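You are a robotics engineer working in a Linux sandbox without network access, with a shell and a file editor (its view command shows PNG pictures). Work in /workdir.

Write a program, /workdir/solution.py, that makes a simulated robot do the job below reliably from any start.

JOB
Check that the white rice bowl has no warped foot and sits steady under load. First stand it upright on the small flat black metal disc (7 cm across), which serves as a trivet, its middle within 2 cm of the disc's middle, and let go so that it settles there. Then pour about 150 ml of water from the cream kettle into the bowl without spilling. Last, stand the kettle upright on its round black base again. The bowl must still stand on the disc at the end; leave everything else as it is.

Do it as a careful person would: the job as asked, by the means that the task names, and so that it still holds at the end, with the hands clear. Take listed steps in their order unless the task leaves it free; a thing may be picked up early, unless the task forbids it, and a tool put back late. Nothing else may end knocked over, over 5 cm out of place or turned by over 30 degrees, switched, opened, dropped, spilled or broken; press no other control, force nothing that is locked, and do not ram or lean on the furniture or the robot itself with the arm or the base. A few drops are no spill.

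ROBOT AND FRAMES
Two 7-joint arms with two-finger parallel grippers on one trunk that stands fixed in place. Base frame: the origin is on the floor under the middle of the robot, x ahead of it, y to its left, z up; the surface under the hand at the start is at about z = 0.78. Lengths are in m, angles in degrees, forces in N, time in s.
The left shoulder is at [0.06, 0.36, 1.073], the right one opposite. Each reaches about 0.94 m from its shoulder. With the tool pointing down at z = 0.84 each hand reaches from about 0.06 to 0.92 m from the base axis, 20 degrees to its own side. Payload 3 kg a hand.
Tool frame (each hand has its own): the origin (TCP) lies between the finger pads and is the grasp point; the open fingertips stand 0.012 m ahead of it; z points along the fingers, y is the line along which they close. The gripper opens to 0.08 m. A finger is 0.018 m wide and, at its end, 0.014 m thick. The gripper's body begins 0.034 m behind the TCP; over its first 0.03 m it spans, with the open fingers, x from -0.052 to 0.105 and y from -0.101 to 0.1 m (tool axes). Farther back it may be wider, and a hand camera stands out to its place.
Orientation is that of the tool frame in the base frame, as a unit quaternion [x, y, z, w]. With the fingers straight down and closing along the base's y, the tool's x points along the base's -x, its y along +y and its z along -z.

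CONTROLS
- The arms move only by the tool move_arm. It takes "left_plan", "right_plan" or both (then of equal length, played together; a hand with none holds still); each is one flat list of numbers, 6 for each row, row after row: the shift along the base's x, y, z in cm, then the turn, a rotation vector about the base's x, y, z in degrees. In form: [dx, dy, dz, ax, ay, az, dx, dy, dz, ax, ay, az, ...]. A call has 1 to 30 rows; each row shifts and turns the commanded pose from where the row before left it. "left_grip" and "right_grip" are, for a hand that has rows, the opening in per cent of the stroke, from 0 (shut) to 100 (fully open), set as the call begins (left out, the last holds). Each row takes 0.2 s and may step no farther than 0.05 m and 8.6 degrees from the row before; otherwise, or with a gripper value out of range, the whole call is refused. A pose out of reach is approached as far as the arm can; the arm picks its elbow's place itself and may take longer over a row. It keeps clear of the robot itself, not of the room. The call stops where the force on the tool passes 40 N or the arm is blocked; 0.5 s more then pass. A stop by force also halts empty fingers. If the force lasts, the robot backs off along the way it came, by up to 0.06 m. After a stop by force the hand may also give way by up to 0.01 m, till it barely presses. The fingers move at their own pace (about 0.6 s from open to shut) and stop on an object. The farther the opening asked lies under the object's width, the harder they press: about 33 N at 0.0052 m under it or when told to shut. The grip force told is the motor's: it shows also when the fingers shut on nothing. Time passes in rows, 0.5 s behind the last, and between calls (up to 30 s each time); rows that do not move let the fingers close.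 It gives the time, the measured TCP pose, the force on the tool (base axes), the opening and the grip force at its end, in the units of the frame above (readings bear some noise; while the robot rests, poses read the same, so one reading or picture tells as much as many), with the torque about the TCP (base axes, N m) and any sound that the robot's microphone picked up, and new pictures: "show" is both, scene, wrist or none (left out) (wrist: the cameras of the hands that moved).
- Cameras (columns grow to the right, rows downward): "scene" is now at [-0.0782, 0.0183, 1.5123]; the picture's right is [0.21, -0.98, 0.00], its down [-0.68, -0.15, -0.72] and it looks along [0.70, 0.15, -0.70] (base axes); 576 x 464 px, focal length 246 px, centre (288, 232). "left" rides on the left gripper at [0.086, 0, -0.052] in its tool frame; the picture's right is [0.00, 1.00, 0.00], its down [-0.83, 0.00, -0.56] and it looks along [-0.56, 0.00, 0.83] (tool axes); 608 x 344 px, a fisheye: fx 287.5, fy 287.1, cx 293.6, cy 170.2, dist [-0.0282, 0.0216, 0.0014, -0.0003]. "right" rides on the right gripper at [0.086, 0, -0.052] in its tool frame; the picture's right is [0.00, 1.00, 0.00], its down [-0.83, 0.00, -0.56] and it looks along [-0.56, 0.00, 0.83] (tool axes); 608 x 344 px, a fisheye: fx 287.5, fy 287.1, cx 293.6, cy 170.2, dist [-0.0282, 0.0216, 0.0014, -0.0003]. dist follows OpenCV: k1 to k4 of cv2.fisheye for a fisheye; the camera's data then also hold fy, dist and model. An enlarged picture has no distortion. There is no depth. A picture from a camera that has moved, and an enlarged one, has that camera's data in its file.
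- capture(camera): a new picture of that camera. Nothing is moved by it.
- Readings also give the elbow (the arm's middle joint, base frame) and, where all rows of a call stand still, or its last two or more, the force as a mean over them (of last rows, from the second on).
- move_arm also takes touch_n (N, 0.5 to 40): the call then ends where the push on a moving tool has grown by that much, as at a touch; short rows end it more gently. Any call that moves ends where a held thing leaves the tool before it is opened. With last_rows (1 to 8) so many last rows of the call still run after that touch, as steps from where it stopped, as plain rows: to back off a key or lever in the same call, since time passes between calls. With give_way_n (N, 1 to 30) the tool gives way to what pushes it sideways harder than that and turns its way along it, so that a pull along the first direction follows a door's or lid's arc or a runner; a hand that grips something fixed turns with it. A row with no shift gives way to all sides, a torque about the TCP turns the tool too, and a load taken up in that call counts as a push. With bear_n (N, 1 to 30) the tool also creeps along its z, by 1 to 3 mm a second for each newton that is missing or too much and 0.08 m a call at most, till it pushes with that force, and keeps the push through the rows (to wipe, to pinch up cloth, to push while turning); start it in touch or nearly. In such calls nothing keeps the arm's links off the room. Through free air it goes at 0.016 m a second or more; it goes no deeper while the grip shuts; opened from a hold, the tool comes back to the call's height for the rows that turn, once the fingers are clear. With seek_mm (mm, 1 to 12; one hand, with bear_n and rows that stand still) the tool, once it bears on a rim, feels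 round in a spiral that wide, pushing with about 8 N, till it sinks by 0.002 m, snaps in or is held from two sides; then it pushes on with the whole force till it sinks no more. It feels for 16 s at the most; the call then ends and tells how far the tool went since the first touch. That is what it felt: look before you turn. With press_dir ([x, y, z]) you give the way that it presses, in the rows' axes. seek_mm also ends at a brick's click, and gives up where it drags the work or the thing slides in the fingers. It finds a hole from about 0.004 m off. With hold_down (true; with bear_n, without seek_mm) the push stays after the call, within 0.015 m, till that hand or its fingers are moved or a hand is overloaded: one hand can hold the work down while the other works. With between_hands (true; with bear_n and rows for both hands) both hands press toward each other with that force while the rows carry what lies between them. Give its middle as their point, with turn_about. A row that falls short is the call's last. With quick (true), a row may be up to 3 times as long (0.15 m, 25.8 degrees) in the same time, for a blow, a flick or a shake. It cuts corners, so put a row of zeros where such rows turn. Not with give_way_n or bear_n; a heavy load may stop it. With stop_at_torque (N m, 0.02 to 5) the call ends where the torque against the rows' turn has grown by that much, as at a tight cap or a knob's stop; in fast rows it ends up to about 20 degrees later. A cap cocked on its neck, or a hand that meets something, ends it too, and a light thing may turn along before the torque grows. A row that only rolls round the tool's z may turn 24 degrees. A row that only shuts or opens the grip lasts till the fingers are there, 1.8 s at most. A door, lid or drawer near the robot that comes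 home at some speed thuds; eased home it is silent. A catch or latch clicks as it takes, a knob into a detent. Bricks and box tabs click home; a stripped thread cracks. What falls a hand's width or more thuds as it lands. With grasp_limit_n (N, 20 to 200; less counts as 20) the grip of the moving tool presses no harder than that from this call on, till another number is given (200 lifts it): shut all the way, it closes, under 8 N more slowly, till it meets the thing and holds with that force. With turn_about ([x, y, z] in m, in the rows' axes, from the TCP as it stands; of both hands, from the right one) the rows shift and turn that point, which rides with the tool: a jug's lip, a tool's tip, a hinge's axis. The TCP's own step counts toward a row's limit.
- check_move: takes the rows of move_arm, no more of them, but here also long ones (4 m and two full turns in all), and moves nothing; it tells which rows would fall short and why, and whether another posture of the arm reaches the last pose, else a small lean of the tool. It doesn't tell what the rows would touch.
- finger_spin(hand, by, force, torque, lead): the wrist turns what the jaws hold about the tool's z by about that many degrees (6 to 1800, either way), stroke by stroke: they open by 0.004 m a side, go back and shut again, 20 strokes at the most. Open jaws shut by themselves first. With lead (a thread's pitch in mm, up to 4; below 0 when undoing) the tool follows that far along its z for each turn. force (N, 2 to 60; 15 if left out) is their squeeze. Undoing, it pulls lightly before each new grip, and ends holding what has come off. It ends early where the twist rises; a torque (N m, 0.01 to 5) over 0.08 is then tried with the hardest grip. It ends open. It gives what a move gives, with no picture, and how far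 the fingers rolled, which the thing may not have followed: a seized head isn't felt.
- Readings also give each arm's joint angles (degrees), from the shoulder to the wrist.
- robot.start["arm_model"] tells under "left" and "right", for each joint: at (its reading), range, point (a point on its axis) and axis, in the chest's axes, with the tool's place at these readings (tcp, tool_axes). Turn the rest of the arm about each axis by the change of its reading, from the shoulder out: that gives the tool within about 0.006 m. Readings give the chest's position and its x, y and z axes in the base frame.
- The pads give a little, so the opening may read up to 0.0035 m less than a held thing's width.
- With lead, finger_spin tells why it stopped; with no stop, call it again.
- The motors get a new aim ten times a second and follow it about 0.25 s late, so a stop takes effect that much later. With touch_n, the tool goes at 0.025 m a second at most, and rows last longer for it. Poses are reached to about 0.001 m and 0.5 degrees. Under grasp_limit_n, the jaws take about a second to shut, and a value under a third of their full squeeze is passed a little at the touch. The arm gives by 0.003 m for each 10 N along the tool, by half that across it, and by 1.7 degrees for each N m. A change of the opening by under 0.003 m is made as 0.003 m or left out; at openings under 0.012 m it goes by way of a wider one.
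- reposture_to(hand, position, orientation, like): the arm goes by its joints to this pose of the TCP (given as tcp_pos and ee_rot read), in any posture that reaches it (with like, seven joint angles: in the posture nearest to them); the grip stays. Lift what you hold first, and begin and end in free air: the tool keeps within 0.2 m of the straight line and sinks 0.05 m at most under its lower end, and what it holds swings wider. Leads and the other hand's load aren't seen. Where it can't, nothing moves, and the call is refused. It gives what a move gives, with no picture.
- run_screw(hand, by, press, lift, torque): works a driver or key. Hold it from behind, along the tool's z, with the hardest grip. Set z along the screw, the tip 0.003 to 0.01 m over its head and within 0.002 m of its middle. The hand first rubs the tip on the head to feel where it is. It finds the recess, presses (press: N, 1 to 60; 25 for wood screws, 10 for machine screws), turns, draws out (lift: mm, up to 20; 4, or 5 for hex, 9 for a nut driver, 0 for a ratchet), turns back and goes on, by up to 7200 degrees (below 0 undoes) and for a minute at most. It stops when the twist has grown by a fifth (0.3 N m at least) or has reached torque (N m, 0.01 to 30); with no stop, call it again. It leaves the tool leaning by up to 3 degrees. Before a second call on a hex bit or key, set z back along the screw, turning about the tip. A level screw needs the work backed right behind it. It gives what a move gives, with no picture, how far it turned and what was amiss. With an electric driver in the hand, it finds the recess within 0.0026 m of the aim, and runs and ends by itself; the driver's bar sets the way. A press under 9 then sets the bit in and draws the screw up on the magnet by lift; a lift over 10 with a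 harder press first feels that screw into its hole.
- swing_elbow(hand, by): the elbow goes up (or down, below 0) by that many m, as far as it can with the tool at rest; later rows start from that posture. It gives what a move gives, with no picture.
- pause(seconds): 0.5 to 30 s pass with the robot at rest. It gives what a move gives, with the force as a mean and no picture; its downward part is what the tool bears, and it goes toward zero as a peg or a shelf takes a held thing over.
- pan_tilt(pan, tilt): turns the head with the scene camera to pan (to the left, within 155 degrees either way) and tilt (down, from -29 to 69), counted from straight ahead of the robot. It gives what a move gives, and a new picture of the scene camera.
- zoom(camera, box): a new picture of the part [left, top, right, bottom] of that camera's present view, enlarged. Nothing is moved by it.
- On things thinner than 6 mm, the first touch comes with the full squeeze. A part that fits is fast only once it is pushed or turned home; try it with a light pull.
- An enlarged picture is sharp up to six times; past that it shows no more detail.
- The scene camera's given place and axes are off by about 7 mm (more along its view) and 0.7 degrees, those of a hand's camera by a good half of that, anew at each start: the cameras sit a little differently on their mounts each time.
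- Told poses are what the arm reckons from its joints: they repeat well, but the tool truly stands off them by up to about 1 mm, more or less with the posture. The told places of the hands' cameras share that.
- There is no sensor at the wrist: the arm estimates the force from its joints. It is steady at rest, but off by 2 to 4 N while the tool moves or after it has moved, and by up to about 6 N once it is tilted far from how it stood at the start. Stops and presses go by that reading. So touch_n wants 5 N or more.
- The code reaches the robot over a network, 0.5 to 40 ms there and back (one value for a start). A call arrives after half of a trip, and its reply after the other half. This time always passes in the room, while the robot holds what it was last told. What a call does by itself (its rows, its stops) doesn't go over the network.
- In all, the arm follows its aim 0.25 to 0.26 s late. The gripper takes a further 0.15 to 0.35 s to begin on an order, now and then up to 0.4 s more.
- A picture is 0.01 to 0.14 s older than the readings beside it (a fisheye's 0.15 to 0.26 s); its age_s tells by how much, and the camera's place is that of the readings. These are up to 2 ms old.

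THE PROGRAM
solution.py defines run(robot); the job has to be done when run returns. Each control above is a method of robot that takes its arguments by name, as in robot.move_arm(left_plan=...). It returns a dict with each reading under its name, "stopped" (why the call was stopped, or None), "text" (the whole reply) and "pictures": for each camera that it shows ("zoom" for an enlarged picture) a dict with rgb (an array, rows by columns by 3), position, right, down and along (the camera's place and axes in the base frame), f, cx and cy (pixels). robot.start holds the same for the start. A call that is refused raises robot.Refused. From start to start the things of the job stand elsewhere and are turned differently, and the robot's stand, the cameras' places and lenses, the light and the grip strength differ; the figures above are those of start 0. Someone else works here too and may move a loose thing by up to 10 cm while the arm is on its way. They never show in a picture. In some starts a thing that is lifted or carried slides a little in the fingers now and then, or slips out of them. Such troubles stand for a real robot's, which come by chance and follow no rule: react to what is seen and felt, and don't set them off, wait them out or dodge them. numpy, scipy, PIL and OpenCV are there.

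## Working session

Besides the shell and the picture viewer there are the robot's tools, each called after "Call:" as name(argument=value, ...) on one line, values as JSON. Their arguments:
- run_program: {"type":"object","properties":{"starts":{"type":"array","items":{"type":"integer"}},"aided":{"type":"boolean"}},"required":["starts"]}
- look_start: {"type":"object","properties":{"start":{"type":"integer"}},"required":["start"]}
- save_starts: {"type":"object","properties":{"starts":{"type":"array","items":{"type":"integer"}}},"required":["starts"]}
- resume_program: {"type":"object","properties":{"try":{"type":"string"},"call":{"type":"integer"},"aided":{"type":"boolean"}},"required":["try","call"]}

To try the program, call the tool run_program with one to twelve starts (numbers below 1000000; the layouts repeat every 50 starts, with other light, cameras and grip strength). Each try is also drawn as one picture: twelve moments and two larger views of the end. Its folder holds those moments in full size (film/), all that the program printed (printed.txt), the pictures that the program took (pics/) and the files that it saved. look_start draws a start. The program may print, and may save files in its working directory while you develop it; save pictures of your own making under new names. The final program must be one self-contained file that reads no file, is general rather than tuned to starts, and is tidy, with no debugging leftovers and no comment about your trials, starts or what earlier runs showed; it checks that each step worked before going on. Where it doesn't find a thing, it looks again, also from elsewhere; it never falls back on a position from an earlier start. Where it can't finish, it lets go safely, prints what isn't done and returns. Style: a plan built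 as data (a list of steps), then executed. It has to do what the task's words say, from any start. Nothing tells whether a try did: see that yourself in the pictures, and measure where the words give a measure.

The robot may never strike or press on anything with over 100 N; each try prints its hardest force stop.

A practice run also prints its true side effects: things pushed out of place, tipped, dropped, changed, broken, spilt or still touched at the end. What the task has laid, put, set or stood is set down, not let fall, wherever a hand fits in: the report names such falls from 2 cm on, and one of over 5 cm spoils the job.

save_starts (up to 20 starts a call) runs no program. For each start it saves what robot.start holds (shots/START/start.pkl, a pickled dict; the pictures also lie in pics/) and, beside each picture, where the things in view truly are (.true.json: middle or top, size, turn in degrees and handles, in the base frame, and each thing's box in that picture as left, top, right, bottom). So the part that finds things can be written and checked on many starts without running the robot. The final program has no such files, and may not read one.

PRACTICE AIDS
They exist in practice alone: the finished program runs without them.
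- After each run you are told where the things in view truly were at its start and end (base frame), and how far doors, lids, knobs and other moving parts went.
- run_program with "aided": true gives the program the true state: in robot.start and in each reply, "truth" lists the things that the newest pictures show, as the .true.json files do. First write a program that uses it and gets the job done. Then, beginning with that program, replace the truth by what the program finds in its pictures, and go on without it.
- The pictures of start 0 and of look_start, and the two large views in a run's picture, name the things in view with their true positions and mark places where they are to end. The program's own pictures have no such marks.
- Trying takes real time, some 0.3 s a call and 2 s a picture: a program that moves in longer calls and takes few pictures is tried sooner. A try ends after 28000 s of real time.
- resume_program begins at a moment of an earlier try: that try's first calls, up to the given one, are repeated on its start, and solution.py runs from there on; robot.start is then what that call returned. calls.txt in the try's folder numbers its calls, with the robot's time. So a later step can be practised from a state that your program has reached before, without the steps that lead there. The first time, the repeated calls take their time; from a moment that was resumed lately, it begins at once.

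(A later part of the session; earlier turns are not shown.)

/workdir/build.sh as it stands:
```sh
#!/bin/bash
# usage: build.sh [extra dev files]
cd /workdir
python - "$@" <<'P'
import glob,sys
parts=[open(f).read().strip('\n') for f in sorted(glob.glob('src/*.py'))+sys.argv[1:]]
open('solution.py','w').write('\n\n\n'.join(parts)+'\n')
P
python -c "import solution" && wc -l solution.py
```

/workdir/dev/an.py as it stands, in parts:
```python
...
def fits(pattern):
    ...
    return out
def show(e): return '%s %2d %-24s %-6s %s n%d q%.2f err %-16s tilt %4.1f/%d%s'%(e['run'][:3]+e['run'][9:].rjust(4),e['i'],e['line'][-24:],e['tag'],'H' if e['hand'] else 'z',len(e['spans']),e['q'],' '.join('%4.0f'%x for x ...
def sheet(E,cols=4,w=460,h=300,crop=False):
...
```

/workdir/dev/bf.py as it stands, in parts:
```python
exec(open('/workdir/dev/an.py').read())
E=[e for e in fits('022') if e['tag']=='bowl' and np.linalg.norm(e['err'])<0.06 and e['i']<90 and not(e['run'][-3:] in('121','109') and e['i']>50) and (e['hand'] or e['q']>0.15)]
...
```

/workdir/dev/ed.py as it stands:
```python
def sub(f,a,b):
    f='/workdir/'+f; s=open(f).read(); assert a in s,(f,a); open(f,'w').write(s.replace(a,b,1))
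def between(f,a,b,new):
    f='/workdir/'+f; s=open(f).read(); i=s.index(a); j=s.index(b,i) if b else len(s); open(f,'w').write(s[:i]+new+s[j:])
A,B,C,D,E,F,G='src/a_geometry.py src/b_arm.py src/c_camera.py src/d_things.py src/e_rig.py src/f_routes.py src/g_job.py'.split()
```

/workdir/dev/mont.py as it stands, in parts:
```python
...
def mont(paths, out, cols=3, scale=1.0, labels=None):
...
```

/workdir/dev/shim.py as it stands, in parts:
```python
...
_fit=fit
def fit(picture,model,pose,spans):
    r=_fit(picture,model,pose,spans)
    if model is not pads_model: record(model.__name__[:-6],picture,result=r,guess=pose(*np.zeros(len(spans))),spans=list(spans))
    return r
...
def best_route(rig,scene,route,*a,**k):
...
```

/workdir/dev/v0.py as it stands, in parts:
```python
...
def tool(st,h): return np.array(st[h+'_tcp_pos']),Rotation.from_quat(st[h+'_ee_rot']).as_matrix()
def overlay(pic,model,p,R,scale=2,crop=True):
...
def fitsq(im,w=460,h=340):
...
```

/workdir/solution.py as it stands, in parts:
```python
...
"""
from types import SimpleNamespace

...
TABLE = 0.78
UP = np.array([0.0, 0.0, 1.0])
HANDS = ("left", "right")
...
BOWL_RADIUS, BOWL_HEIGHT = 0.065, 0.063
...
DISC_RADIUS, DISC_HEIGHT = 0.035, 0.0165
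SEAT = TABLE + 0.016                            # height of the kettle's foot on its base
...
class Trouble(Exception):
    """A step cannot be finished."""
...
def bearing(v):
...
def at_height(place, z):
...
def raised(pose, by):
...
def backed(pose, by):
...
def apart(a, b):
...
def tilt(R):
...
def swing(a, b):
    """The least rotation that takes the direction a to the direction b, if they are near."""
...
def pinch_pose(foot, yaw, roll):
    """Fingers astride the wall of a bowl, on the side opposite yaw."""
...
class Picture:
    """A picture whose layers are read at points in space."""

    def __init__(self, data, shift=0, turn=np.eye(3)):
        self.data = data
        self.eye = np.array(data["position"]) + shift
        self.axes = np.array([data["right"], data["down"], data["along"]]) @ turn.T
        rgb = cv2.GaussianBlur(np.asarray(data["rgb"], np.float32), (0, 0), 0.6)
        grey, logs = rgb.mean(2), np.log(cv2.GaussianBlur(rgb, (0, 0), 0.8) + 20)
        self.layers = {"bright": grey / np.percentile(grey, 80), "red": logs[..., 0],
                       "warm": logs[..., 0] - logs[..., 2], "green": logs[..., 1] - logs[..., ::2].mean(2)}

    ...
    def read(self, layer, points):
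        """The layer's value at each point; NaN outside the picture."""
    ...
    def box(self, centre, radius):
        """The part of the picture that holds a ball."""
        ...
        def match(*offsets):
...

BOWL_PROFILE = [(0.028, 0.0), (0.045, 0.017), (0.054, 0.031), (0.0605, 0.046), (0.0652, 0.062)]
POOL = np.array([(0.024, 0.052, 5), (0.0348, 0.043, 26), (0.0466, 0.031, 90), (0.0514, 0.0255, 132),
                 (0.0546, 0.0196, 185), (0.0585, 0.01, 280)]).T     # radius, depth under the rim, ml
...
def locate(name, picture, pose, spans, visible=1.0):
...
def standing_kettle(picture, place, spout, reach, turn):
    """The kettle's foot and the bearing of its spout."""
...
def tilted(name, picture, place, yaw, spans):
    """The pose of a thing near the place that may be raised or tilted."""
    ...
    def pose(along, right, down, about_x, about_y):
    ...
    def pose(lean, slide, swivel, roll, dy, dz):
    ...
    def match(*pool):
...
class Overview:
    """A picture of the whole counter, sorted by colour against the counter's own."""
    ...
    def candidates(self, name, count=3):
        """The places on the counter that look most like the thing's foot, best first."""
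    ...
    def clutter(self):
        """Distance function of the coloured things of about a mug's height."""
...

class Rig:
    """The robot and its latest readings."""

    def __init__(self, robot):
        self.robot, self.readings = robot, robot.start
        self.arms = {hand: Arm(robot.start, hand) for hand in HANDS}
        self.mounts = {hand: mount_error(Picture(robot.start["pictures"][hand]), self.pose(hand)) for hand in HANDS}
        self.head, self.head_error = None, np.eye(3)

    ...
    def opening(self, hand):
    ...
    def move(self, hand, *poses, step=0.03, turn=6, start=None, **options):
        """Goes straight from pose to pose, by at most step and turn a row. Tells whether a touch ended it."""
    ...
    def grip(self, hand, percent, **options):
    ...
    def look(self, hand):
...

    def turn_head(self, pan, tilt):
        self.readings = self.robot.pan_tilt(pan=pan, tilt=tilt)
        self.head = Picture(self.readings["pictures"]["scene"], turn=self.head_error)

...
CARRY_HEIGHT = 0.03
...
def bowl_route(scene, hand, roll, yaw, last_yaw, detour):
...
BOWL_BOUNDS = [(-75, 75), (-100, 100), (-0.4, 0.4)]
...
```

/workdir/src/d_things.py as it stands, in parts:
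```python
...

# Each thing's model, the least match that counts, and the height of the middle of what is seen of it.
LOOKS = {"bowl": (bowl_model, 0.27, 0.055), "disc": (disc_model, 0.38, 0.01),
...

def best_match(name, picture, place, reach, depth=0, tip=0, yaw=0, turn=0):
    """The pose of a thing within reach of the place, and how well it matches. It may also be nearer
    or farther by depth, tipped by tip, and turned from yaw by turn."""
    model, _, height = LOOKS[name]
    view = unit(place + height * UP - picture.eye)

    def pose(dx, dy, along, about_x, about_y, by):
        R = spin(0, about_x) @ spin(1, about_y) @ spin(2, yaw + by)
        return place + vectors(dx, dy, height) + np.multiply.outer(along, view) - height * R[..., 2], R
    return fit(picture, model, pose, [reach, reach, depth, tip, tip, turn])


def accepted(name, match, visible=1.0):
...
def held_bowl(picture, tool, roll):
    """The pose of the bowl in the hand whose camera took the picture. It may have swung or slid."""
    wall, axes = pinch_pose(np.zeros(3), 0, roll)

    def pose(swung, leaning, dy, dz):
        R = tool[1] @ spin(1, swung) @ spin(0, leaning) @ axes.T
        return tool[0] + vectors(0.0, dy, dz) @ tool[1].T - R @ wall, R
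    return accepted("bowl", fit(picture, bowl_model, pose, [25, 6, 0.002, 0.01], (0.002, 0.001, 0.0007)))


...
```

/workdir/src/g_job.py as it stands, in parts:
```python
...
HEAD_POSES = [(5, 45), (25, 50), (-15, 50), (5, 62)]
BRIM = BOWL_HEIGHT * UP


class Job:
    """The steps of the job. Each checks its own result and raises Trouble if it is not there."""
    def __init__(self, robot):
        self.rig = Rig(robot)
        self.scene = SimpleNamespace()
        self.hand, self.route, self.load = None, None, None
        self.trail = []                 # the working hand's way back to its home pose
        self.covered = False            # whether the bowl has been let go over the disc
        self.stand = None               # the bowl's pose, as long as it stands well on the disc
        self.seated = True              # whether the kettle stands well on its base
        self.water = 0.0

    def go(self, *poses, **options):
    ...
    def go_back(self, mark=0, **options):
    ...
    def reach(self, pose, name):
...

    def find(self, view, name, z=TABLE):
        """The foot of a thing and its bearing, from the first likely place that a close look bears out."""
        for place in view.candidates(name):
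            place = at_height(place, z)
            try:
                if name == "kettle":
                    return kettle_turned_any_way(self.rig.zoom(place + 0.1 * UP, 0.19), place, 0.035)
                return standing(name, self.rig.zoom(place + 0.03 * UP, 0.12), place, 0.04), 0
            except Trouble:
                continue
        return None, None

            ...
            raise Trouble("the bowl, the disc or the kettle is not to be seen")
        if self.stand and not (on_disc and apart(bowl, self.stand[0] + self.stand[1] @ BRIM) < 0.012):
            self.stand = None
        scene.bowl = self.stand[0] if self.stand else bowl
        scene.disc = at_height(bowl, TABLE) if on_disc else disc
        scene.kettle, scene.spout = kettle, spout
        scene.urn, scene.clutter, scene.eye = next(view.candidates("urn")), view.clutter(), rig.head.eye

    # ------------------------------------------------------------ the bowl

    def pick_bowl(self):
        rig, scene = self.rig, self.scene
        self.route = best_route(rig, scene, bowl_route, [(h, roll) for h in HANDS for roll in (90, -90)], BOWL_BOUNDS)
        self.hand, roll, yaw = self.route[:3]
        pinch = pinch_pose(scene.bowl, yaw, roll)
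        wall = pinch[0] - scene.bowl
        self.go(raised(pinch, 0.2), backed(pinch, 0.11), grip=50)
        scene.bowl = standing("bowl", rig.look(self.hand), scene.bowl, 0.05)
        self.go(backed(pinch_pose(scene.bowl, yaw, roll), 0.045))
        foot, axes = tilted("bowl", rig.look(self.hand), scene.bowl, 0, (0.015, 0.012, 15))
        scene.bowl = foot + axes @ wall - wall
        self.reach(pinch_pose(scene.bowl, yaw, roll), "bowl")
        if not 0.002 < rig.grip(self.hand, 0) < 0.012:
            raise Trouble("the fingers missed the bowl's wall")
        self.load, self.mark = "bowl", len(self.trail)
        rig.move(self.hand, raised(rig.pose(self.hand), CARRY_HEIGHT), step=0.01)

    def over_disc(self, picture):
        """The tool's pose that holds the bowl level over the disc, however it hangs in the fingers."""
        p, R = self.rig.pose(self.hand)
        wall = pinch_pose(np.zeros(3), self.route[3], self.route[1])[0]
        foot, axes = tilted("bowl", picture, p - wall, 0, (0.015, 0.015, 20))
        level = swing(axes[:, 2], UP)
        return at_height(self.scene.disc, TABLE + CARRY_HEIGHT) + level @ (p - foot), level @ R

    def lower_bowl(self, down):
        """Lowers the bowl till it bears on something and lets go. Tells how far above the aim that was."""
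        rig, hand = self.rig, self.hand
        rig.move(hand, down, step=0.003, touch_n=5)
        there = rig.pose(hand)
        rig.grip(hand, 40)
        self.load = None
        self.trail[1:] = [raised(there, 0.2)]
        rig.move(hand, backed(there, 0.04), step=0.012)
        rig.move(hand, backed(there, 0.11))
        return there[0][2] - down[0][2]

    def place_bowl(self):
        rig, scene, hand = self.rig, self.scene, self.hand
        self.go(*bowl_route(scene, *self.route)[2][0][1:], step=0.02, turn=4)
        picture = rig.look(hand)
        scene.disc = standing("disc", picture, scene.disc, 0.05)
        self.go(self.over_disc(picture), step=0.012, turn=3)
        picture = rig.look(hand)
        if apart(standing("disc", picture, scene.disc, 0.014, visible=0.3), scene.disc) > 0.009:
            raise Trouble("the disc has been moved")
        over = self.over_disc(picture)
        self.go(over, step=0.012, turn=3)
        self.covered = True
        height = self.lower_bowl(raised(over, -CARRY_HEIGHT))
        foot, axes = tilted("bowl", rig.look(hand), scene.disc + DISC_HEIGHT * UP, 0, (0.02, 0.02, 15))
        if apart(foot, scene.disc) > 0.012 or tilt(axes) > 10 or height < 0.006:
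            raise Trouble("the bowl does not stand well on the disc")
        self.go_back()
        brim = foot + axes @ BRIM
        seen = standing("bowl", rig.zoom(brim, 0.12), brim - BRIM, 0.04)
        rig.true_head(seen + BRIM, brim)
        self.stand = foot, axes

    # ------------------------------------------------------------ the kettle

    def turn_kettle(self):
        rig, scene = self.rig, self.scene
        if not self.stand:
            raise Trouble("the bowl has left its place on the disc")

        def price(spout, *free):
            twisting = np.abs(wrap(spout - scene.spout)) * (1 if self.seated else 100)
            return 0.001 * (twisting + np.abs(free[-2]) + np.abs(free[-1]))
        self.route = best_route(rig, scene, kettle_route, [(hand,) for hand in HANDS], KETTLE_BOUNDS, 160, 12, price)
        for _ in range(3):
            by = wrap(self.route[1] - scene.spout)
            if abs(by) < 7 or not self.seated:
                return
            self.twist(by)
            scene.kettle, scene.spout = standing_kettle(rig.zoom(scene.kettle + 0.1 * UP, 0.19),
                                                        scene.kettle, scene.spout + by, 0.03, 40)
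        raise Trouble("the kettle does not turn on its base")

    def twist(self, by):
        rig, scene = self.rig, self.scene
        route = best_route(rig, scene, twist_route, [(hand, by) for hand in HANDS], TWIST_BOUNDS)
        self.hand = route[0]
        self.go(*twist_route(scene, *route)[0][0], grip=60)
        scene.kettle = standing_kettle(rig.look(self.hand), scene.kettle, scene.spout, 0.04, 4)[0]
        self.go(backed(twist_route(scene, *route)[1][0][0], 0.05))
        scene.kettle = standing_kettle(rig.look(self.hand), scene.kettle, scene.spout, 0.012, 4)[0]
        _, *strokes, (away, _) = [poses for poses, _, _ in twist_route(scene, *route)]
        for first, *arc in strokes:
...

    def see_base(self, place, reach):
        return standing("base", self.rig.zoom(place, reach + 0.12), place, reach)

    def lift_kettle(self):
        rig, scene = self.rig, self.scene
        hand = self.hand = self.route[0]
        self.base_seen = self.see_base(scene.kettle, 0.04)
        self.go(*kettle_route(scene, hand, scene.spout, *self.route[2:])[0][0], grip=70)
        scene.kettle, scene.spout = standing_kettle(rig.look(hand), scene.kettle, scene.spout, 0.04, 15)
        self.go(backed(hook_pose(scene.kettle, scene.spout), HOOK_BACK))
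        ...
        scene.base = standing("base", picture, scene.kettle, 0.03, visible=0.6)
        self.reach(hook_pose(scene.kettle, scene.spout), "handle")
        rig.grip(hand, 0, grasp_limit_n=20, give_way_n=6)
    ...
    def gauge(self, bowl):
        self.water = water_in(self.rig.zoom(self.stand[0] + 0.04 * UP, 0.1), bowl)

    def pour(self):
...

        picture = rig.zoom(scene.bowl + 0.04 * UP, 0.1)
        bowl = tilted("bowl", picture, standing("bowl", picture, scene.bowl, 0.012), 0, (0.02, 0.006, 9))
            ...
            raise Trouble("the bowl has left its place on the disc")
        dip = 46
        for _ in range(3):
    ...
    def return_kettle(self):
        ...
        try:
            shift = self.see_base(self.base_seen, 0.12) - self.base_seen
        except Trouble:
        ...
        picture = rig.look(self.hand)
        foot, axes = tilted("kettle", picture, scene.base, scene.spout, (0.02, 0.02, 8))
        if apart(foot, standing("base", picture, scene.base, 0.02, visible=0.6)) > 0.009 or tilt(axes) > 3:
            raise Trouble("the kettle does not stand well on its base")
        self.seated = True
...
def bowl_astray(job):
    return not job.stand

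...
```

```bash
cd /workdir; export OMP_NUM_THREADS=1; python - <<'E'
exec(open('dev/ed.py').read())
sub(C,'''    def __init__(self, data, shift=0, turn=np.eye(3)):''','''    def __init__(self, data, shift=0):''')
sub(C,'''data["along"]]) @ turn.T''','''data["along"]])''')
sub(D,'''BOWL_PROFILE = [(0.028, 0.0), (0.045, 0.017), (0.054, 0.031), (0.0605, 0.046), (0.0652, 0.062)]
''','')
sub(D,'''(0.002, 0.001, 0.0007)))''','''(0.002, 0.001, 0.0007)), 0.6)''')
sub(E,'self.head, self.head_error = None, np.eye(3)','self.head, self.head_error = None, np.zeros(3)')
between(E,'    def turn_head',None,'''    def turn_head(self, pan, down):
        self.readings = self.robot.pan_tilt(pan=pan, tilt=down)
        self.head = Picture(self.readings["pictures"]["scene"], self.head_error)

    def zoom(self, centre, radius):
        """An enlarged head picture of a ball in space."""
        reply = self.robot.zoom(camera="scene", box=self.head.box(centre, radius))
        return Picture(reply["pictures"]["zoom"], self.head_error)

    def spot(self, name, place, reach, yaws=(0,), **freedom):
        """The pose of a thing near the place and at its height, by the head. The head's own place is
        least sure along its view, so the distance comes from that height and not from the thing's size."""
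        height, size = LOOKS[name][2:]
        picture = self.zoom(place + height * UP, size + reach)
        matches = [best_match(name, picture, place, reach, HEAD_DEPTH, yaw=yaw, **freedom) for yaw in yaws]
        p, R = accepted(name, max(matches, key=lambda match: match[2]))
        ray = p + height * R[:, 2] - picture.eye
        return p + ray * (place[2] - p[2]) / ray[2], R

    def true_head(self, error):
        """Corrects the head camera's place by how far a hand found a thing from where the head saw it."""
        self.head_error = self.head_error + error
        self.head = Picture(self.head.data, self.head_error)
''')
sub(E,'class Rig:','''HEAD_DEPTH = 0.08


class Rig:''')
between(D,"# Each thing's model, the least",'def best_match','''# Each thing's model, the least match that counts, and the height and radius of a ball round it.
LOOKS = {"bowl": (bowl_model, 0.27, 0.055, 0.08), "disc": (disc_model, 0.38, 0.01, 0.06),
         "base": (base_model, 0.35, 0.0, 0.11), "kettle": (kettle_model, 0.3, 0.11, 0.15)}


''')
sub(D,'model, _, height = LOOKS[name]','model, _, height, _ = LOOKS[name]')
between(G,'    def find(self','    # ------------------------------------------------------------ the bowl','''    def find(self, view, name, z, **freedom):
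        """The pose of a thing at the first likely place that a close look bears out."""
        for place in view.candidates(name):
            with suppress(Trouble):
                return self.rig.spot(name, at_height(place, z), 0.04, **freedom)

    def bowl_stands(self):
        """Whether the head still sees the bowl where it was stood on the disc."""
        with suppress(Trouble):
            return apart(self.rig.spot("bowl", self.scene.bowl, 0.02, tip=10)[0], self.scene.bowl) < 0.012

    def survey(self):
        rig, scene = self.rig, self.scene
        for pan, down in HEAD_POSES:
            rig.turn_head(pan, down)
            view = Overview(rig.head)
            self.placed = self.placed and self.bowl_stands()
            if not self.placed:
                disc = self.find(view, "disc", TABLE)
                bowl = self.find(view, "bowl", TABLE + (0 if disc else DISC_HEIGHT), tip=12 * self.covered)
                if not bowl or not (disc or self.covered):
                    continue
                scene.bowl, scene.disc = bowl[0], at_height((disc or bowl)[0], TABLE)
            kettle = self.find(view, "kettle", SEAT, yaws=range(0, 360, 60), turn=35)
            if kettle:
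                self.see_kettle(rig.spot("kettle", kettle[0], 0.01, [bearing(kettle[1][:, 0])], turn=20))
                scene.urn, scene.clutter, scene.eye = next(view.candidates("urn")), view.clutter(), rig.head.eye
                return
        raise Trouble("the bowl, the disc or the kettle is not to be seen")

    def see_kettle(self, pose):
        self.scene.kettle, self.scene.spout = pose[0], bearing(pose[1][:, 0])

    def look_at_kettle(self, reach, turn):
        picture = self.rig.look(self.hand)
        self.see_kettle(locate("kettle", picture, self.scene.kettle, reach, yaw=self.scene.spout, turn=turn))
        return picture

''')
between(G,'    def pick_bowl','    def lower_bowl','''    def pick_bowl(self):
        rig, scene = self.rig, self.scene
        self.route = best_route(rig, scene, bowl_route, [(h, roll) for h in HANDS for roll in (90, -90)], BOWL_BOUNDS)
        self.hand, roll, yaw = self.route[:3]
        pinch = pinch_pose(scene.bowl, yaw, roll)
        wall = pinch[0] - scene.bowl
        self.go(raised(pinch, 0.2), backed(pinch, 0.11), grip=50)
        error = locate("bowl", rig.look(self.hand), scene.bowl, 0.06, tip=12 * self.covered)[0] - scene.bowl
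        self.go(backed(pinch_pose(scene.bowl + error, yaw, roll), 0.045))
        foot, axes = locate("bowl", rig.look(self.hand), scene.bowl + error, 0.015, depth=0.015, tip=12)
        rig.true_head(at_height(error, 0))
        scene.bowl, scene.disc = foot + axes @ wall - wall, scene.disc + at_height(error, 0)
        self.reach(pinch_pose(scene.bowl, yaw, roll), "bowl")
        if not 0.002 < rig.grip(self.hand, 0) < 0.012:
            raise Trouble("the fingers missed the bowl's wall")
        self.load, self.mark = "bowl", len(self.trail)
        rig.move(self.hand, raised(rig.pose(self.hand), CARRY_HEIGHT), step=0.01)

    def over_disc(self, picture):
        """The tool's pose that holds the bowl level over the disc, however it hangs in the fingers."""
        p, R = self.rig.pose(self.hand)
        if self.rig.opening(self.hand) < 0.002:
            self.load = None
            raise Trouble("the bowl has slipped out of the fingers")
        foot, axes = held_bowl(picture, (p, R), self.route[1])
        level = swing(axes[:, 2], UP)
        return at_height(self.scene.disc, TABLE + CARRY_HEIGHT) + level @ (p - foot), level @ R

''')
between(G,'    def place_bowl','    # ------------------------------------------------------------ the kettle','''    def place_bowl(self):
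        rig, scene, hand = self.rig, self.scene, self.hand
        self.go(*bowl_route(scene, *self.route)[2][0][1:], step=0.02, turn=4)
        picture = rig.look(hand)
        scene.disc = locate("disc", picture, scene.disc, 0.06)[0]
        self.go(self.over_disc(picture), step=0.012, turn=3)
        over = self.over_disc(rig.look(hand))
        self.go(over, step=0.012, turn=3)
        self.covered = True
        height = self.lower_bowl(raised(over, -CARRY_HEIGHT))
        scene.bowl, axes = locate("bowl", rig.look(hand), scene.disc + DISC_HEIGHT * UP, 0.025, depth=0.02, tip=15)
        if apart(scene.bowl, scene.disc) > 0.012 or tilt(axes) > 10 or height < 0.006:
            raise Trouble("the bowl does not stand well on the disc")
        self.go_back()
        rig.true_head(scene.bowl - rig.spot("bowl", scene.bowl, 0.03, tip=10)[0])
        self.placed = True

''')
s=open('src/g_job.py').read()
s=s.replace("self.stand = None               # the bowl's pose, as long as it stands well on the disc","self.placed = False             # whether it stands well on it").replace('not self.stand:','not self.placed:').replace('not job.stand','not job.placed').replace("BRIM = BOWL_HEIGHT * UP\n","")
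open('src/g_job.py','w').write(s)
between(G,'            scene.kettle, scene.spout = standing_kettle(rig.zoom','        raise Trouble("the kettle does not turn','''            self.see_kettle(rig.spot("kettle", scene.kettle, 0.03, [scene.spout + by], turn=40))
''')
sub(G,'scene.kettle = standing_kettle(rig.look(self.hand), scene.kettle, scene.spout, 0.04, 4)[0]','self.look_at_kettle(0.04, 0)')
sub(G,'scene.kettle = standing_kettle(rig.look(self.hand), scene.kettle, scene.spout, 0.012, 4)[0]','self.look_at_kettle(0.012, 0)')
between(G,'    def see_base','    def lift_kettle','')
sub(G,'self.see_base(scene.kettle, 0.04)','rig.spot("base", scene.kettle, 0.03)[0]')
sub(G,'scene.kettle, scene.spout = standing_kettle(rig.look(hand), scene.kettle, scene.spout, 0.04, 15)','self.look_at_kettle(0.04, 15)')
between(G,'''        picture = rig.look(hand)
        scene.kettle, scene.spout = standing_kettle''','        self.reach(hook_pose','''        scene.base = locate("base", self.look_at_kettle(0.012, 6), scene.kettle, 0.03, visible=0.6)[0]
''')
sub(G,'self.stand[0] + 0.04 * UP','self.scene.bowl + 0.04 * UP')
between(G,'        picture = rig.zoom(scene.bowl + 0.04 * UP, 0.1)','        dip = 46','''        if not self.bowl_stands():
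            raise Trouble("the bowl has left its place on the disc")
        bowl = locate("bowl", rig.zoom(scene.bowl + 0.04 * UP, 0.1), scene.bowl, 0.015, depth=HEAD_DEPTH, tip=10)
''')
sub(G,'self.see_base(self.base_seen, 0.12)','rig.spot("base", self.base_seen, 0.11)[0]')
between(G,'        foot, axes = tilted("kettle"','            raise Trouble("the kettle does not stand','''        foot, axes = locate("kettle", picture, scene.base, 0.02, depth=0.02, tip=8, yaw=scene.spout, turn=8)
        if apart(foot, locate("base", picture, scene.base, 0.02, visible=0.6)[0]) > 0.009 or tilt(axes) > 3:
''')
sub(A,'from types import','from contextlib import suppress\nfrom types import')
sub('dev/shim.py','def fit(picture,model,pose,spans):\n    r=_fit(picture,model,pose,spans)','def fit(picture,model,pose,spans,*a):\n    r=_fit(picture,model,pose,spans,*a)')
sub('dev/an.py',"len(e['spans']),e['q']","np.count_nonzero(e['spans']),e['q']")
E
./build.sh dev/shim.py; python -m pyflakes solution.py 2>/dev/null | head
cat > dev/sv.py <<'E'
# offline survey on the saved starts (no zoom available: uses the start picture itself)
exec(open('/workdir/dev/an.py').read())
E=[e for e in fits('022') if e['tag'] in('kettle','disc') and not e['hand']]
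seen=set()
for e in E:
    k=(e['run'],e['call'])
    if k in seen or e['i']>22: continue
    seen.add(k); P=e['P']; g=e['guess'][0]; t0=time.time(); n=e['tag']
    if n=='kettle':
        M=[best_match(n,P,g,0.04,0.08,yaw=y,turn=35) for y in range(0,360,60)]; p,R,q=max(M,key=lambda m:m[2]); q0=sorted(m[2] for m in M)[::-1][:3]
    else: p,R,q=best_match(n,P,g,0.04,0.08); q0=[q]
    h=LOOKS[n][2]; ray=p+h*R[:,2]-P.eye; d=(g[2]-p[2])/ray[2]; p=p+ray*d
    print(e['run'][-3:],e['i'],n,np.round(q0,2),np.round((p-e['true'])[:2]*1000),'d%.0f'%(d*1000),'yaw %.1f'%bearing(R[:,0]),'%.1fs'%(time.time()-t0))
E
python dev/sv.py
```

```text
1175 solution.py
101 0 disc [0.69] [  8. -10.] d-12 yaw 0.0 0.0s
101 2 kettle [0.67 0.67 0.45] [ 3. -5.] d-6 yaw 90.2 1.5s
101 17 disc [0.37] [473.  64.] d69 yaw 0.0 0.0s
101 18 disc [0.38] [ 630. -216.] d66 yaw 0.0 0.0s
101 19 disc [0.09] [364.   2.] d76 yaw 0.0 0.0s
101 21 kettle [0.67 0.67 0.46] [-10.   9.] d-16 yaw 90.3 1.5s
107 0 disc [0.7] [10.  1.] d-0 yaw 0.0 0.0s
107 2 kettle [0.69 0.69 0.47] [ 4. -1.] d3 yaw 89.7 1.5s
107 17 disc [0.35] [381. -33.] d69 yaw 0.0 0.0s
107 18 disc [0.12] [ 398. -197.] d71 yaw 0.0 0.0s
107 19 disc [0.17] [ 269. -620.] d-61 yaw 0.0 0.0s
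107 21 kettle [0.69 0.69 0.49] [-6.  6.] d-5 yaw 89.7 1.4s
109 0 disc [0.67] [2. 9.] d18 yaw 0.0 0.0s
109 2 kettle [0.62 0.62 0.47] [14.  5.] d23 yaw 90.4 1.5s
109 17 disc [0.1] [433. 126.] d-2 yaw 0.0 0.0s
109 18 disc [0.31] [566. 193.] d64 yaw 0.0 0.0s
109 19 disc [0.11] [ 458. -370.] d-44 yaw 0.0 0.0s
114 0 disc [0.7] [-8.  6.] d-7 yaw 0.0 0.0s
114 2 kettle [0.68 0.68 0.5 ] [-4. 17.] d3 yaw 90.3 1.5s
114 17 disc [0.36] [524.  80.] d67 yaw 0.0 0.0s
114 18 disc [0.12] [ 546. -106.] d69 yaw 0.0 0.0s
114 19 disc [0.11] [ 434. -476.] d-59 yaw 0.0 0.0s
114 21 kettle [0.65 0.65 0.46] [13.  8.] d11 yaw 91.3 1.5s
115 0 disc [0.75] [-5.  8.] d-6 yaw 0.0 0.0s
115 2 kettle [0.69 0.69 0.5 ] [-8. 13.] d-2 yaw 90.5 1.5s
115 14 disc [0.74] [-5.  8.] d-5 yaw 0.0 0.0s
115 16 kettle [0.69 0.69 0.5 ] [-8. 13.] d-2 yaw 90.6 1.5s
119 0 disc [0.71] [13. 16.] d21 yaw 0.0 0.0s
119 2 kettle [0.61 0.61 0.45] [34.  6.] d40 yaw 91.2 1.5s
119 11 disc [0.71] [13. 16.] d22 yaw 0.0 0.0s
119 13 kettle [0.62 0.62 0.45] [34.  6.] d40 yaw 91.3 1.5s
121 0 disc [0.75] [21. -5.] d39 yaw 0.0 0.0s
121 1 disc [0.26] [429. 431.] d71 yaw 0.0 0.0s
121 2 disc [0.11] [455. 263.] d50 yaw 0.0 0.0s
121 6 kettle [0.59 0.59 0.38] [ 47. -10.] d55 yaw 91.1 1.6s
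121 13 disc [0.77] [26. -4.] d39 yaw 0.0 0.0s
121 14 disc [0.25] [441. 432.] d70 yaw 0.0 0.0s
121 15 disc [0.11] [463. 266.] d69 yaw 0.0 0.0s
121 19 kettle [0.64 0.64 0.48] [53. -9.] d58 yaw 91.0 1.6s
138 0 disc [0.67] [ 4. -2.] d-1 yaw 0.0 0.0s
138 2 kettle [0.66 0.66 0.46] [ 6. -2.] d12 yaw 90.4 1.5s
138 11 disc [0.7] [ 4. -2.] d-1 yaw 0.0 0.0s
138 13 kettle [0.66 0.66 0.46] [ 6. -2.] d12 yaw 90.4 1.5s
```

```bash
cd /workdir; export OMP_NUM_THREADS=1; python - <<'E'
exec(open('dev/ed.py').read())
sub(D,'(disc_model, 0.38,','(disc_model, 0.48,')
sub(G,'locate("disc", picture, scene.disc, 0.06)','locate("disc", picture, scene.disc, 0.06, visible=0.7)')
sub(G,'''self.see_kettle(rig.spot("kettle", kettle[0], 0.01, [bearing(kettle[1][:, 0])], turn=20))''','self.see_kettle(kettle)')
E
cat > dev/x3.py <<'E'
_let=Job.let_go
TRIES=[0]
def _once(job):
    _let(job); TRIES[0]+=1
    if TRIES[0]>=2: raise SystemExit
Job.let_go=_once
E
./build.sh dev/shim.py dev/x3.py
```

```text
1183 solution.py
```

Call:
run_program(starts=[103], aided=true)

```text
start 103: the program ran to its end; ended at 327 s after 226 calls; force stops 0; side effects: none; picture: runs/023_start103/film.png
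truly, at the start (base frame, m): rice bowl middle [0.621, 0.127, 0.812], turned 157.0 degrees; burner cap middle [0.481, 0.113, 0.788], turned -179.0 degrees; kettle middle [0.79, -0.097, 0.894], turned -90.0 degrees; microwave power dial middle [0.59, 0.547, 0.974], turned to 180.0 degrees (shut 0.0, open 180.0); kettle lid middle [0.791, -0.069, 0.995], turned to -0.0 degrees (shut 0.0, open 82.0); kettle switch middle [0.693, -0.121, 0.818], turned to -0.0 degrees (shut 0.0, open 14.0); microwave timer dial middle [0.59, 0.547, 0.877], turned to -0.0 degrees (shut 0.0, open 300.0); sponge middle [0.53, -0.3, 0.795]; mug middle [0.713, 0.418, 0.828], turned -80.0 degrees; urn lid middle [0.691, -0.56, 1.187], turned -90.0 degrees; urn tap lever middle [0.535, -0.56, 0.953], turned to 0.0 degrees (shut 0.0, open 60.0); mug middle [0.846, 0.293, 0.828], turned -103.0 degrees; kettle base middle [0.79, -0.066, 0.791], turned -90.0 degrees; urn heat dial middle [0.582, -0.5, 0.831], turned to 180.0 degrees (shut 180.0, open 0.0); mug middle [0.851, 0.167, 0.828], turned -86.0 degrees; mug middle [0.849, 0.417, 0.828], turned -92.0 degrees
truly, at the end (base frame, m): rice bowl middle [0.479, 0.118, 0.828], turned 128.0 degrees; burner cap middle [0.481, 0.113, 0.788], turned -179.0 degrees; kettle middle [0.759, -0.076, 0.894], turned -163.0 degrees; urn lid middle [0.691, -0.56, 1.187], turned -90.0 degrees; urn tap lever middle [0.535, -0.56, 0.953], turned to 0.0 degrees (shut 0.0, open 60.0); microwave power dial middle [0.59, 0.547, 0.974], turned to 180.0 degrees (shut 0.0, open 180.0)
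truly, parts that move: microwave power dial turns from 0 (shut) to 180 (open) degrees: 180 at the start, 180 to 180 on the way, 180 at the end; kettle lid turns from 0 (shut) to 82 (open) degrees: -0 at the start, -0 to 0.2 on the way, -0 at the end; kettle switch turns from 0 (shut) to 14 (open) degrees: -0 at the start, -0 to -0 on the way, 0 at the end; microwave timer dial turns from 0 (shut) to 300 (open) degrees: -0 at the start, -0 to -0 on the way, -0 at the end; urn tap lever turns from 0 (shut) to 60 (open) degrees: 0 at the start, 0 to 0 on the way, 0 at the end; urn heat dial turns from 180 (shut) to 0 (open) degrees: 180 at the start, 180 to 180 on the way, 180 at the end
Could not stand the kettle on its base: the kettle does not stand well on its base.
Done: the bowl stands on the disc with about 144 ml, the kettle on its base.
end t 326.4 calls 226
```

View /workdir/runs/023_start103/film.png

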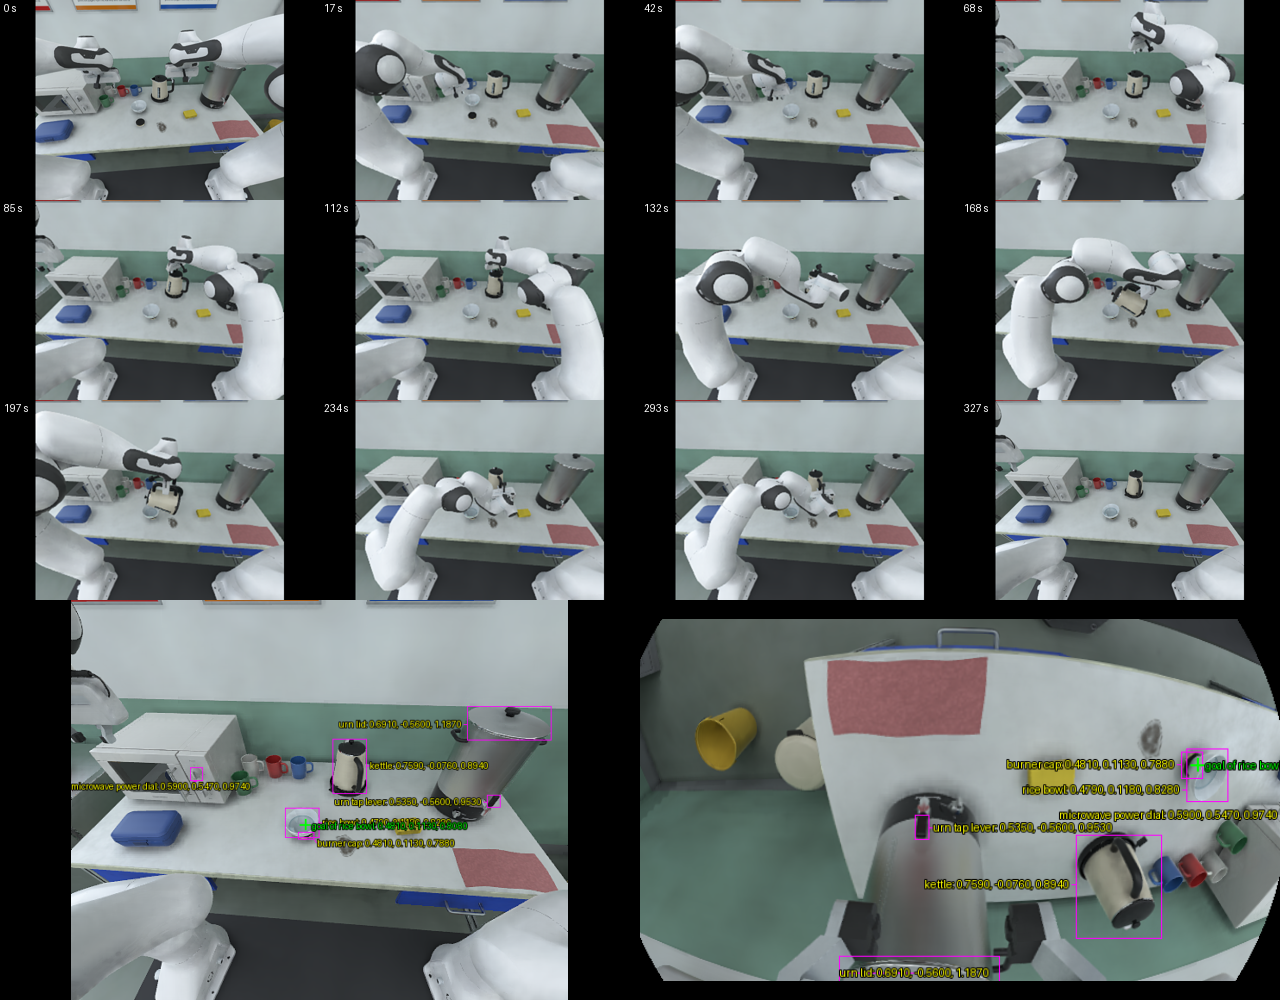

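```bash
cd /workdir; export OMP_NUM_THREADS=1; cat > dev/rep.py <<'E'
exec(open('/workdir/dev/an.py').read())
for pat in sys.argv[1:]:
    E=fits(pat)
    for run in sorted({e['run'] for e in E}):
        print(run,log(run)['notes']); W=[]; last=None
        for e in [e for e in E if e['run']==run]:
            if e['tag']=='water':
                h=min(HANDS,key=lambda h:e['rd'][h+'_tcp_pos'][2]); R=tool(e['rd'],h)[1]
                W.append('%.0fs d%.1f %s'%(e['rd']['t'],np.degrees(np.arctan2(-R[2,2],R[2,0])),'None' if e['result'] is None else '%.0f'%e['result']))
            elif 'find' not in e['line'] and 'q' in e: print(show(e))
        print(' | '.join(W))
E
python dev/rep.py 023
```

```text
023_start103 [(0, 'clear_view', 0.0), (2, 'survey', 7.3), (6, 'pick_bowl', 8.4), (6, 'bowl_route', 'left', [90.0, -75.0, -99.87, 0.35]), (15, 'place_bowl', 27.7), (30, 'survey', 48.1), (33, 'turn_kettle', 49.4), (33, 'kettle_route', 'left', [17.15, 0.45, 0.21, 1.22, 75.13, 55.85, 0.72, 0.12, 1.2, 43.45, 26.16]), (33, 'twist_route', 'right', [-72.79, 25.68, 75.56]), (51, 'twist_route', 'right', [-7.74, 17.31, 75.31]), (64, 'lift_kettle', 125.0), (81, 'carry_kettle', 153.2), (85, 'pour', 163.6), (172, 'return_kettle', 224.0), (189, 'clear_view', 258.7), (189, 'survey', 258.7), (192, 'turn_kettle', 259.7), (192, 'kettle_route', 'left', [18.61, 0.51, -0.01, 1.22, 32.78, 46.1, 0.58, 0.27, 1.28, 43.87, 24.12]), (192, 'lift_kettle', 259.7), (209, 'return_kettle', 301.9), (223, 'survey', 325.4), (226, 'check_end', 326.4)]
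023 103  8 pick_bowl                bowl   H n2 q0.51 err   -0    1   -1   tilt  0.0/0
023 103  9 pick_bowl                bowl   H n5 q0.42 err   -3    3    3   tilt  1.1/0
023 103 10 place_bowl               disc   H n2 q0.57 err    0    0   -0   tilt  0.0/0
023 103 11 place_bowl/over_disc     bowl   H n4 q0.36 err    2   -0    1   tilt  3.3/3
023 103 12 place_bowl/over_disc     bowl   H n4 q0.33 err    2   -1    1   tilt  0.4/1
023 103 13 place_bowl               bowl   H n5 q0.68 err   -1    3    3   tilt  4.8/5
023 103 14 place_bowl               bowl   z n5 q0.56 err    3    0   -0   tilt  5.4/5
023 103 15 survey/bowl_stands       bowl   z n5 q0.59 err    0    3    2   tilt  5.5/5
023 103 22 tle/twist/look_at_kettle kettle H n2 q0.37 err   -1    4    0   tilt  0.0/0 yaw -0.1
023 103 23 tle/twist/look_at_kettle kettle H n2 q0.49 err   -1    1    0   tilt  0.0/0 yaw -0.1
023 103 24 turn_kettle              kettle z n4 q0.51 err    6    8   -5   tilt  0.0/0 yaw 0.9
023 103 25 tle/twist/look_at_kettle kettle H n2 q0.40 err   -1   -0    0   tilt  0.0/0 yaw 0.9
023 103 26 tle/twist/look_at_kettle kettle H n2 q0.41 err    0   -0    0   tilt  0.0/0 yaw 0.9
023 103 27 turn_kettle              kettle z n4 q0.53 err   12    6   -9   tilt  0.0/0 yaw 0.8
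023 103 28 lift_kettle              base   z n3 q0.45 err   -8    9    0   tilt  0.0/0
023 103 29 ft_kettle/look_at_kettle kettle H n3 q0.55 err   -2   -2    0   tilt  0.0/0 yaw -0.1
023 103 30 ft_kettle/look_at_kettle kettle H n3 q0.65 err   -2   -1    0   tilt  0.0/0 yaw -0.5
023 103 31 lift_kettle              base   H n2 q0.42 err   -4   -1    0   tilt  0.0/0
023 103 32 lift_kettle              kettle H n6 q0.59 err   -2   -1   -3   tilt  2.0/0 yaw 0.9
023 103 33 lift_kettle/check_hold   kettle H n6 q0.63 err   -0   -1    1   tilt  2.5/2 yaw 0.3
023 103 34 carry_kettle/check_hold  kettle H n6 q0.54 err    1   -3   -2   tilt 41.0/43 yaw 0.8
023 103 35 pour/bowl_stands         bowl   z n5 q0.33 err   29    6  -31   tilt  8.2/5
023 103 36 pour                     bowl   z n5 q0.33 err   39    7  -42   tilt  9.2/5
023 103 77 return_kettle            base   z n3 q0.62 err   -7    9    0   tilt  0.0/0
023 103 78 turn_kettle/lower_kettle kettle H n6 q0.63 err   -1   -1   -2   tilt  1.0/2 yaw -0.3
023 103 79 turn_kettle/lower_kettle kettle H n6 q0.64 err   -1    0    3   tilt  3.2/2 yaw 0.5
023 103 80 return_kettle            kettle H n6 q0.68 err    1   -1    7   tilt  3.2/0 yaw -0.2
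023 103 81 return_kettle            base   H n2 q0.42 err   -4   -2    0   tilt  0.0/0
023 103 82 survey/bowl_stands       bowl   z n5 q0.60 err    0    2    2   tilt  5.7/5
023 103 89 lift_kettle              base   z n3 q0.44 err   -7    9    0   tilt  0.0/0
023 103 90 ft_kettle/look_at_kettle kettle H n3 q0.54 err   -1   -2    0   tilt  0.0/0 yaw 0.1
023 103 91 ft_kettle/look_at_kettle kettle H n3 q0.63 err   -1   -1    0   tilt  0.0/0 yaw -0.4
023 103 92 lift_kettle              base   H n2 q0.43 err   -4   -1    0   tilt  0.0/0
023 103 93 lift_kettle              kettle H n6 q0.63 err   -0    0    1   tilt  0.5/0 yaw 0.2
023 103 94 lift_kettle/check_hold   kettle H n6 q0.62 err   -0   -0    1   tilt  1.8/1 yaw 0.4
023 103 95 return_kettle            base   z n3 q0.22 err   79  -20   -0   tilt  0.0/0
023 103 96 turn_kettle/lower_kettle kettle H n6 q0.63 err   -0   -0    1   tilt  1.8/1 yaw 0.4
023 103 97 turn_kettle/lower_kettle kettle H n6 q0.63 err   -0   -1    1   tilt  0.5/0 yaw 0.2
023 103 98 return_kettle            kettle H n6 q0.70 err    2    0    6   tilt  2.7/0 yaw 0.2
023 103 99 return_kettle            base   H n2 q0.40 err   -4   -1    0   tilt  0.0/0
023 103 100 survey/bowl_stands       bowl   z n5 q0.59 err    0    2    2   tilt  5.6/5
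168s d48.6 0 | 169s d51.4 0 | 170s d54.4 0 | 172s d57.1 0 | 173s d60.1 0 | 174s d63.3 0 | 176s d66.1 0 | 177s d69.1 0 | 178s d72.2 0 | 180s d75.1 0 | 181s d78.1 0 | 182s d80.8 39 | 183s d82.0 57 | 184s d82.8 71 | 185s d83.3 78 | 186s d84.2 86 | 186s d84.9 91 | 187s d85.2 97 | 188s d85.7 98 | 189s d86.3 104 | 189s d86.6 105 | 190s d86.9 107 | 191s d87.5 107 | 192s d87.8 108 | 193s d88.1 111 | 193s d88.6 112 | 194s d88.9 114 | 195s d89.3 115 | 196s d89.4 115 | 196s d89.7 118 | 197s d90.0 116 | 198s d90.4 117 | 199s d90.7 117 | 200s d91.0 122 | 200s d91.3 133 | 201s d91.5 133 | 202s d91.9 155 | 209s d35.1 120 | 217s d89.5 164 | 224s d36.1 144
```

```bash
cd /workdir; export OMP_NUM_THREADS=1; ls -l --time-style=full-iso runs/023_start103/pics | awk '{print $7,$9}' | sed -n '2p;40p;100p;$p'; cat > /tmp/t1.py <<'E'
exec(open('/workdir/dev/an.py').read())
E=fits('023')
ims=[];L=[]
for i in (35,46,47,49,53,58,66,70,73,74,75,76):
    e=[e for e in E if e['i']==i][0]; P=e['P']
    im=overlay(P,bowl_model,*(e['guess'] if e['tag']=='water' else e['result'][:2]),1,False)
    ims.append(fitsq(im,480,390)); L.append('%d %s'%(i,e['result'] if e['tag']=='water' else ''))
mont(ims,'/tmp/m.png',4,labels=L)
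E
python /tmp/t1.py
```

```text
00:00:00.000000000 000_left.json
00:00:00.000000000 068_right.json
00:00:00.000000000 152_zoom.json
00:00:00.000000000 258_zoom.png
```

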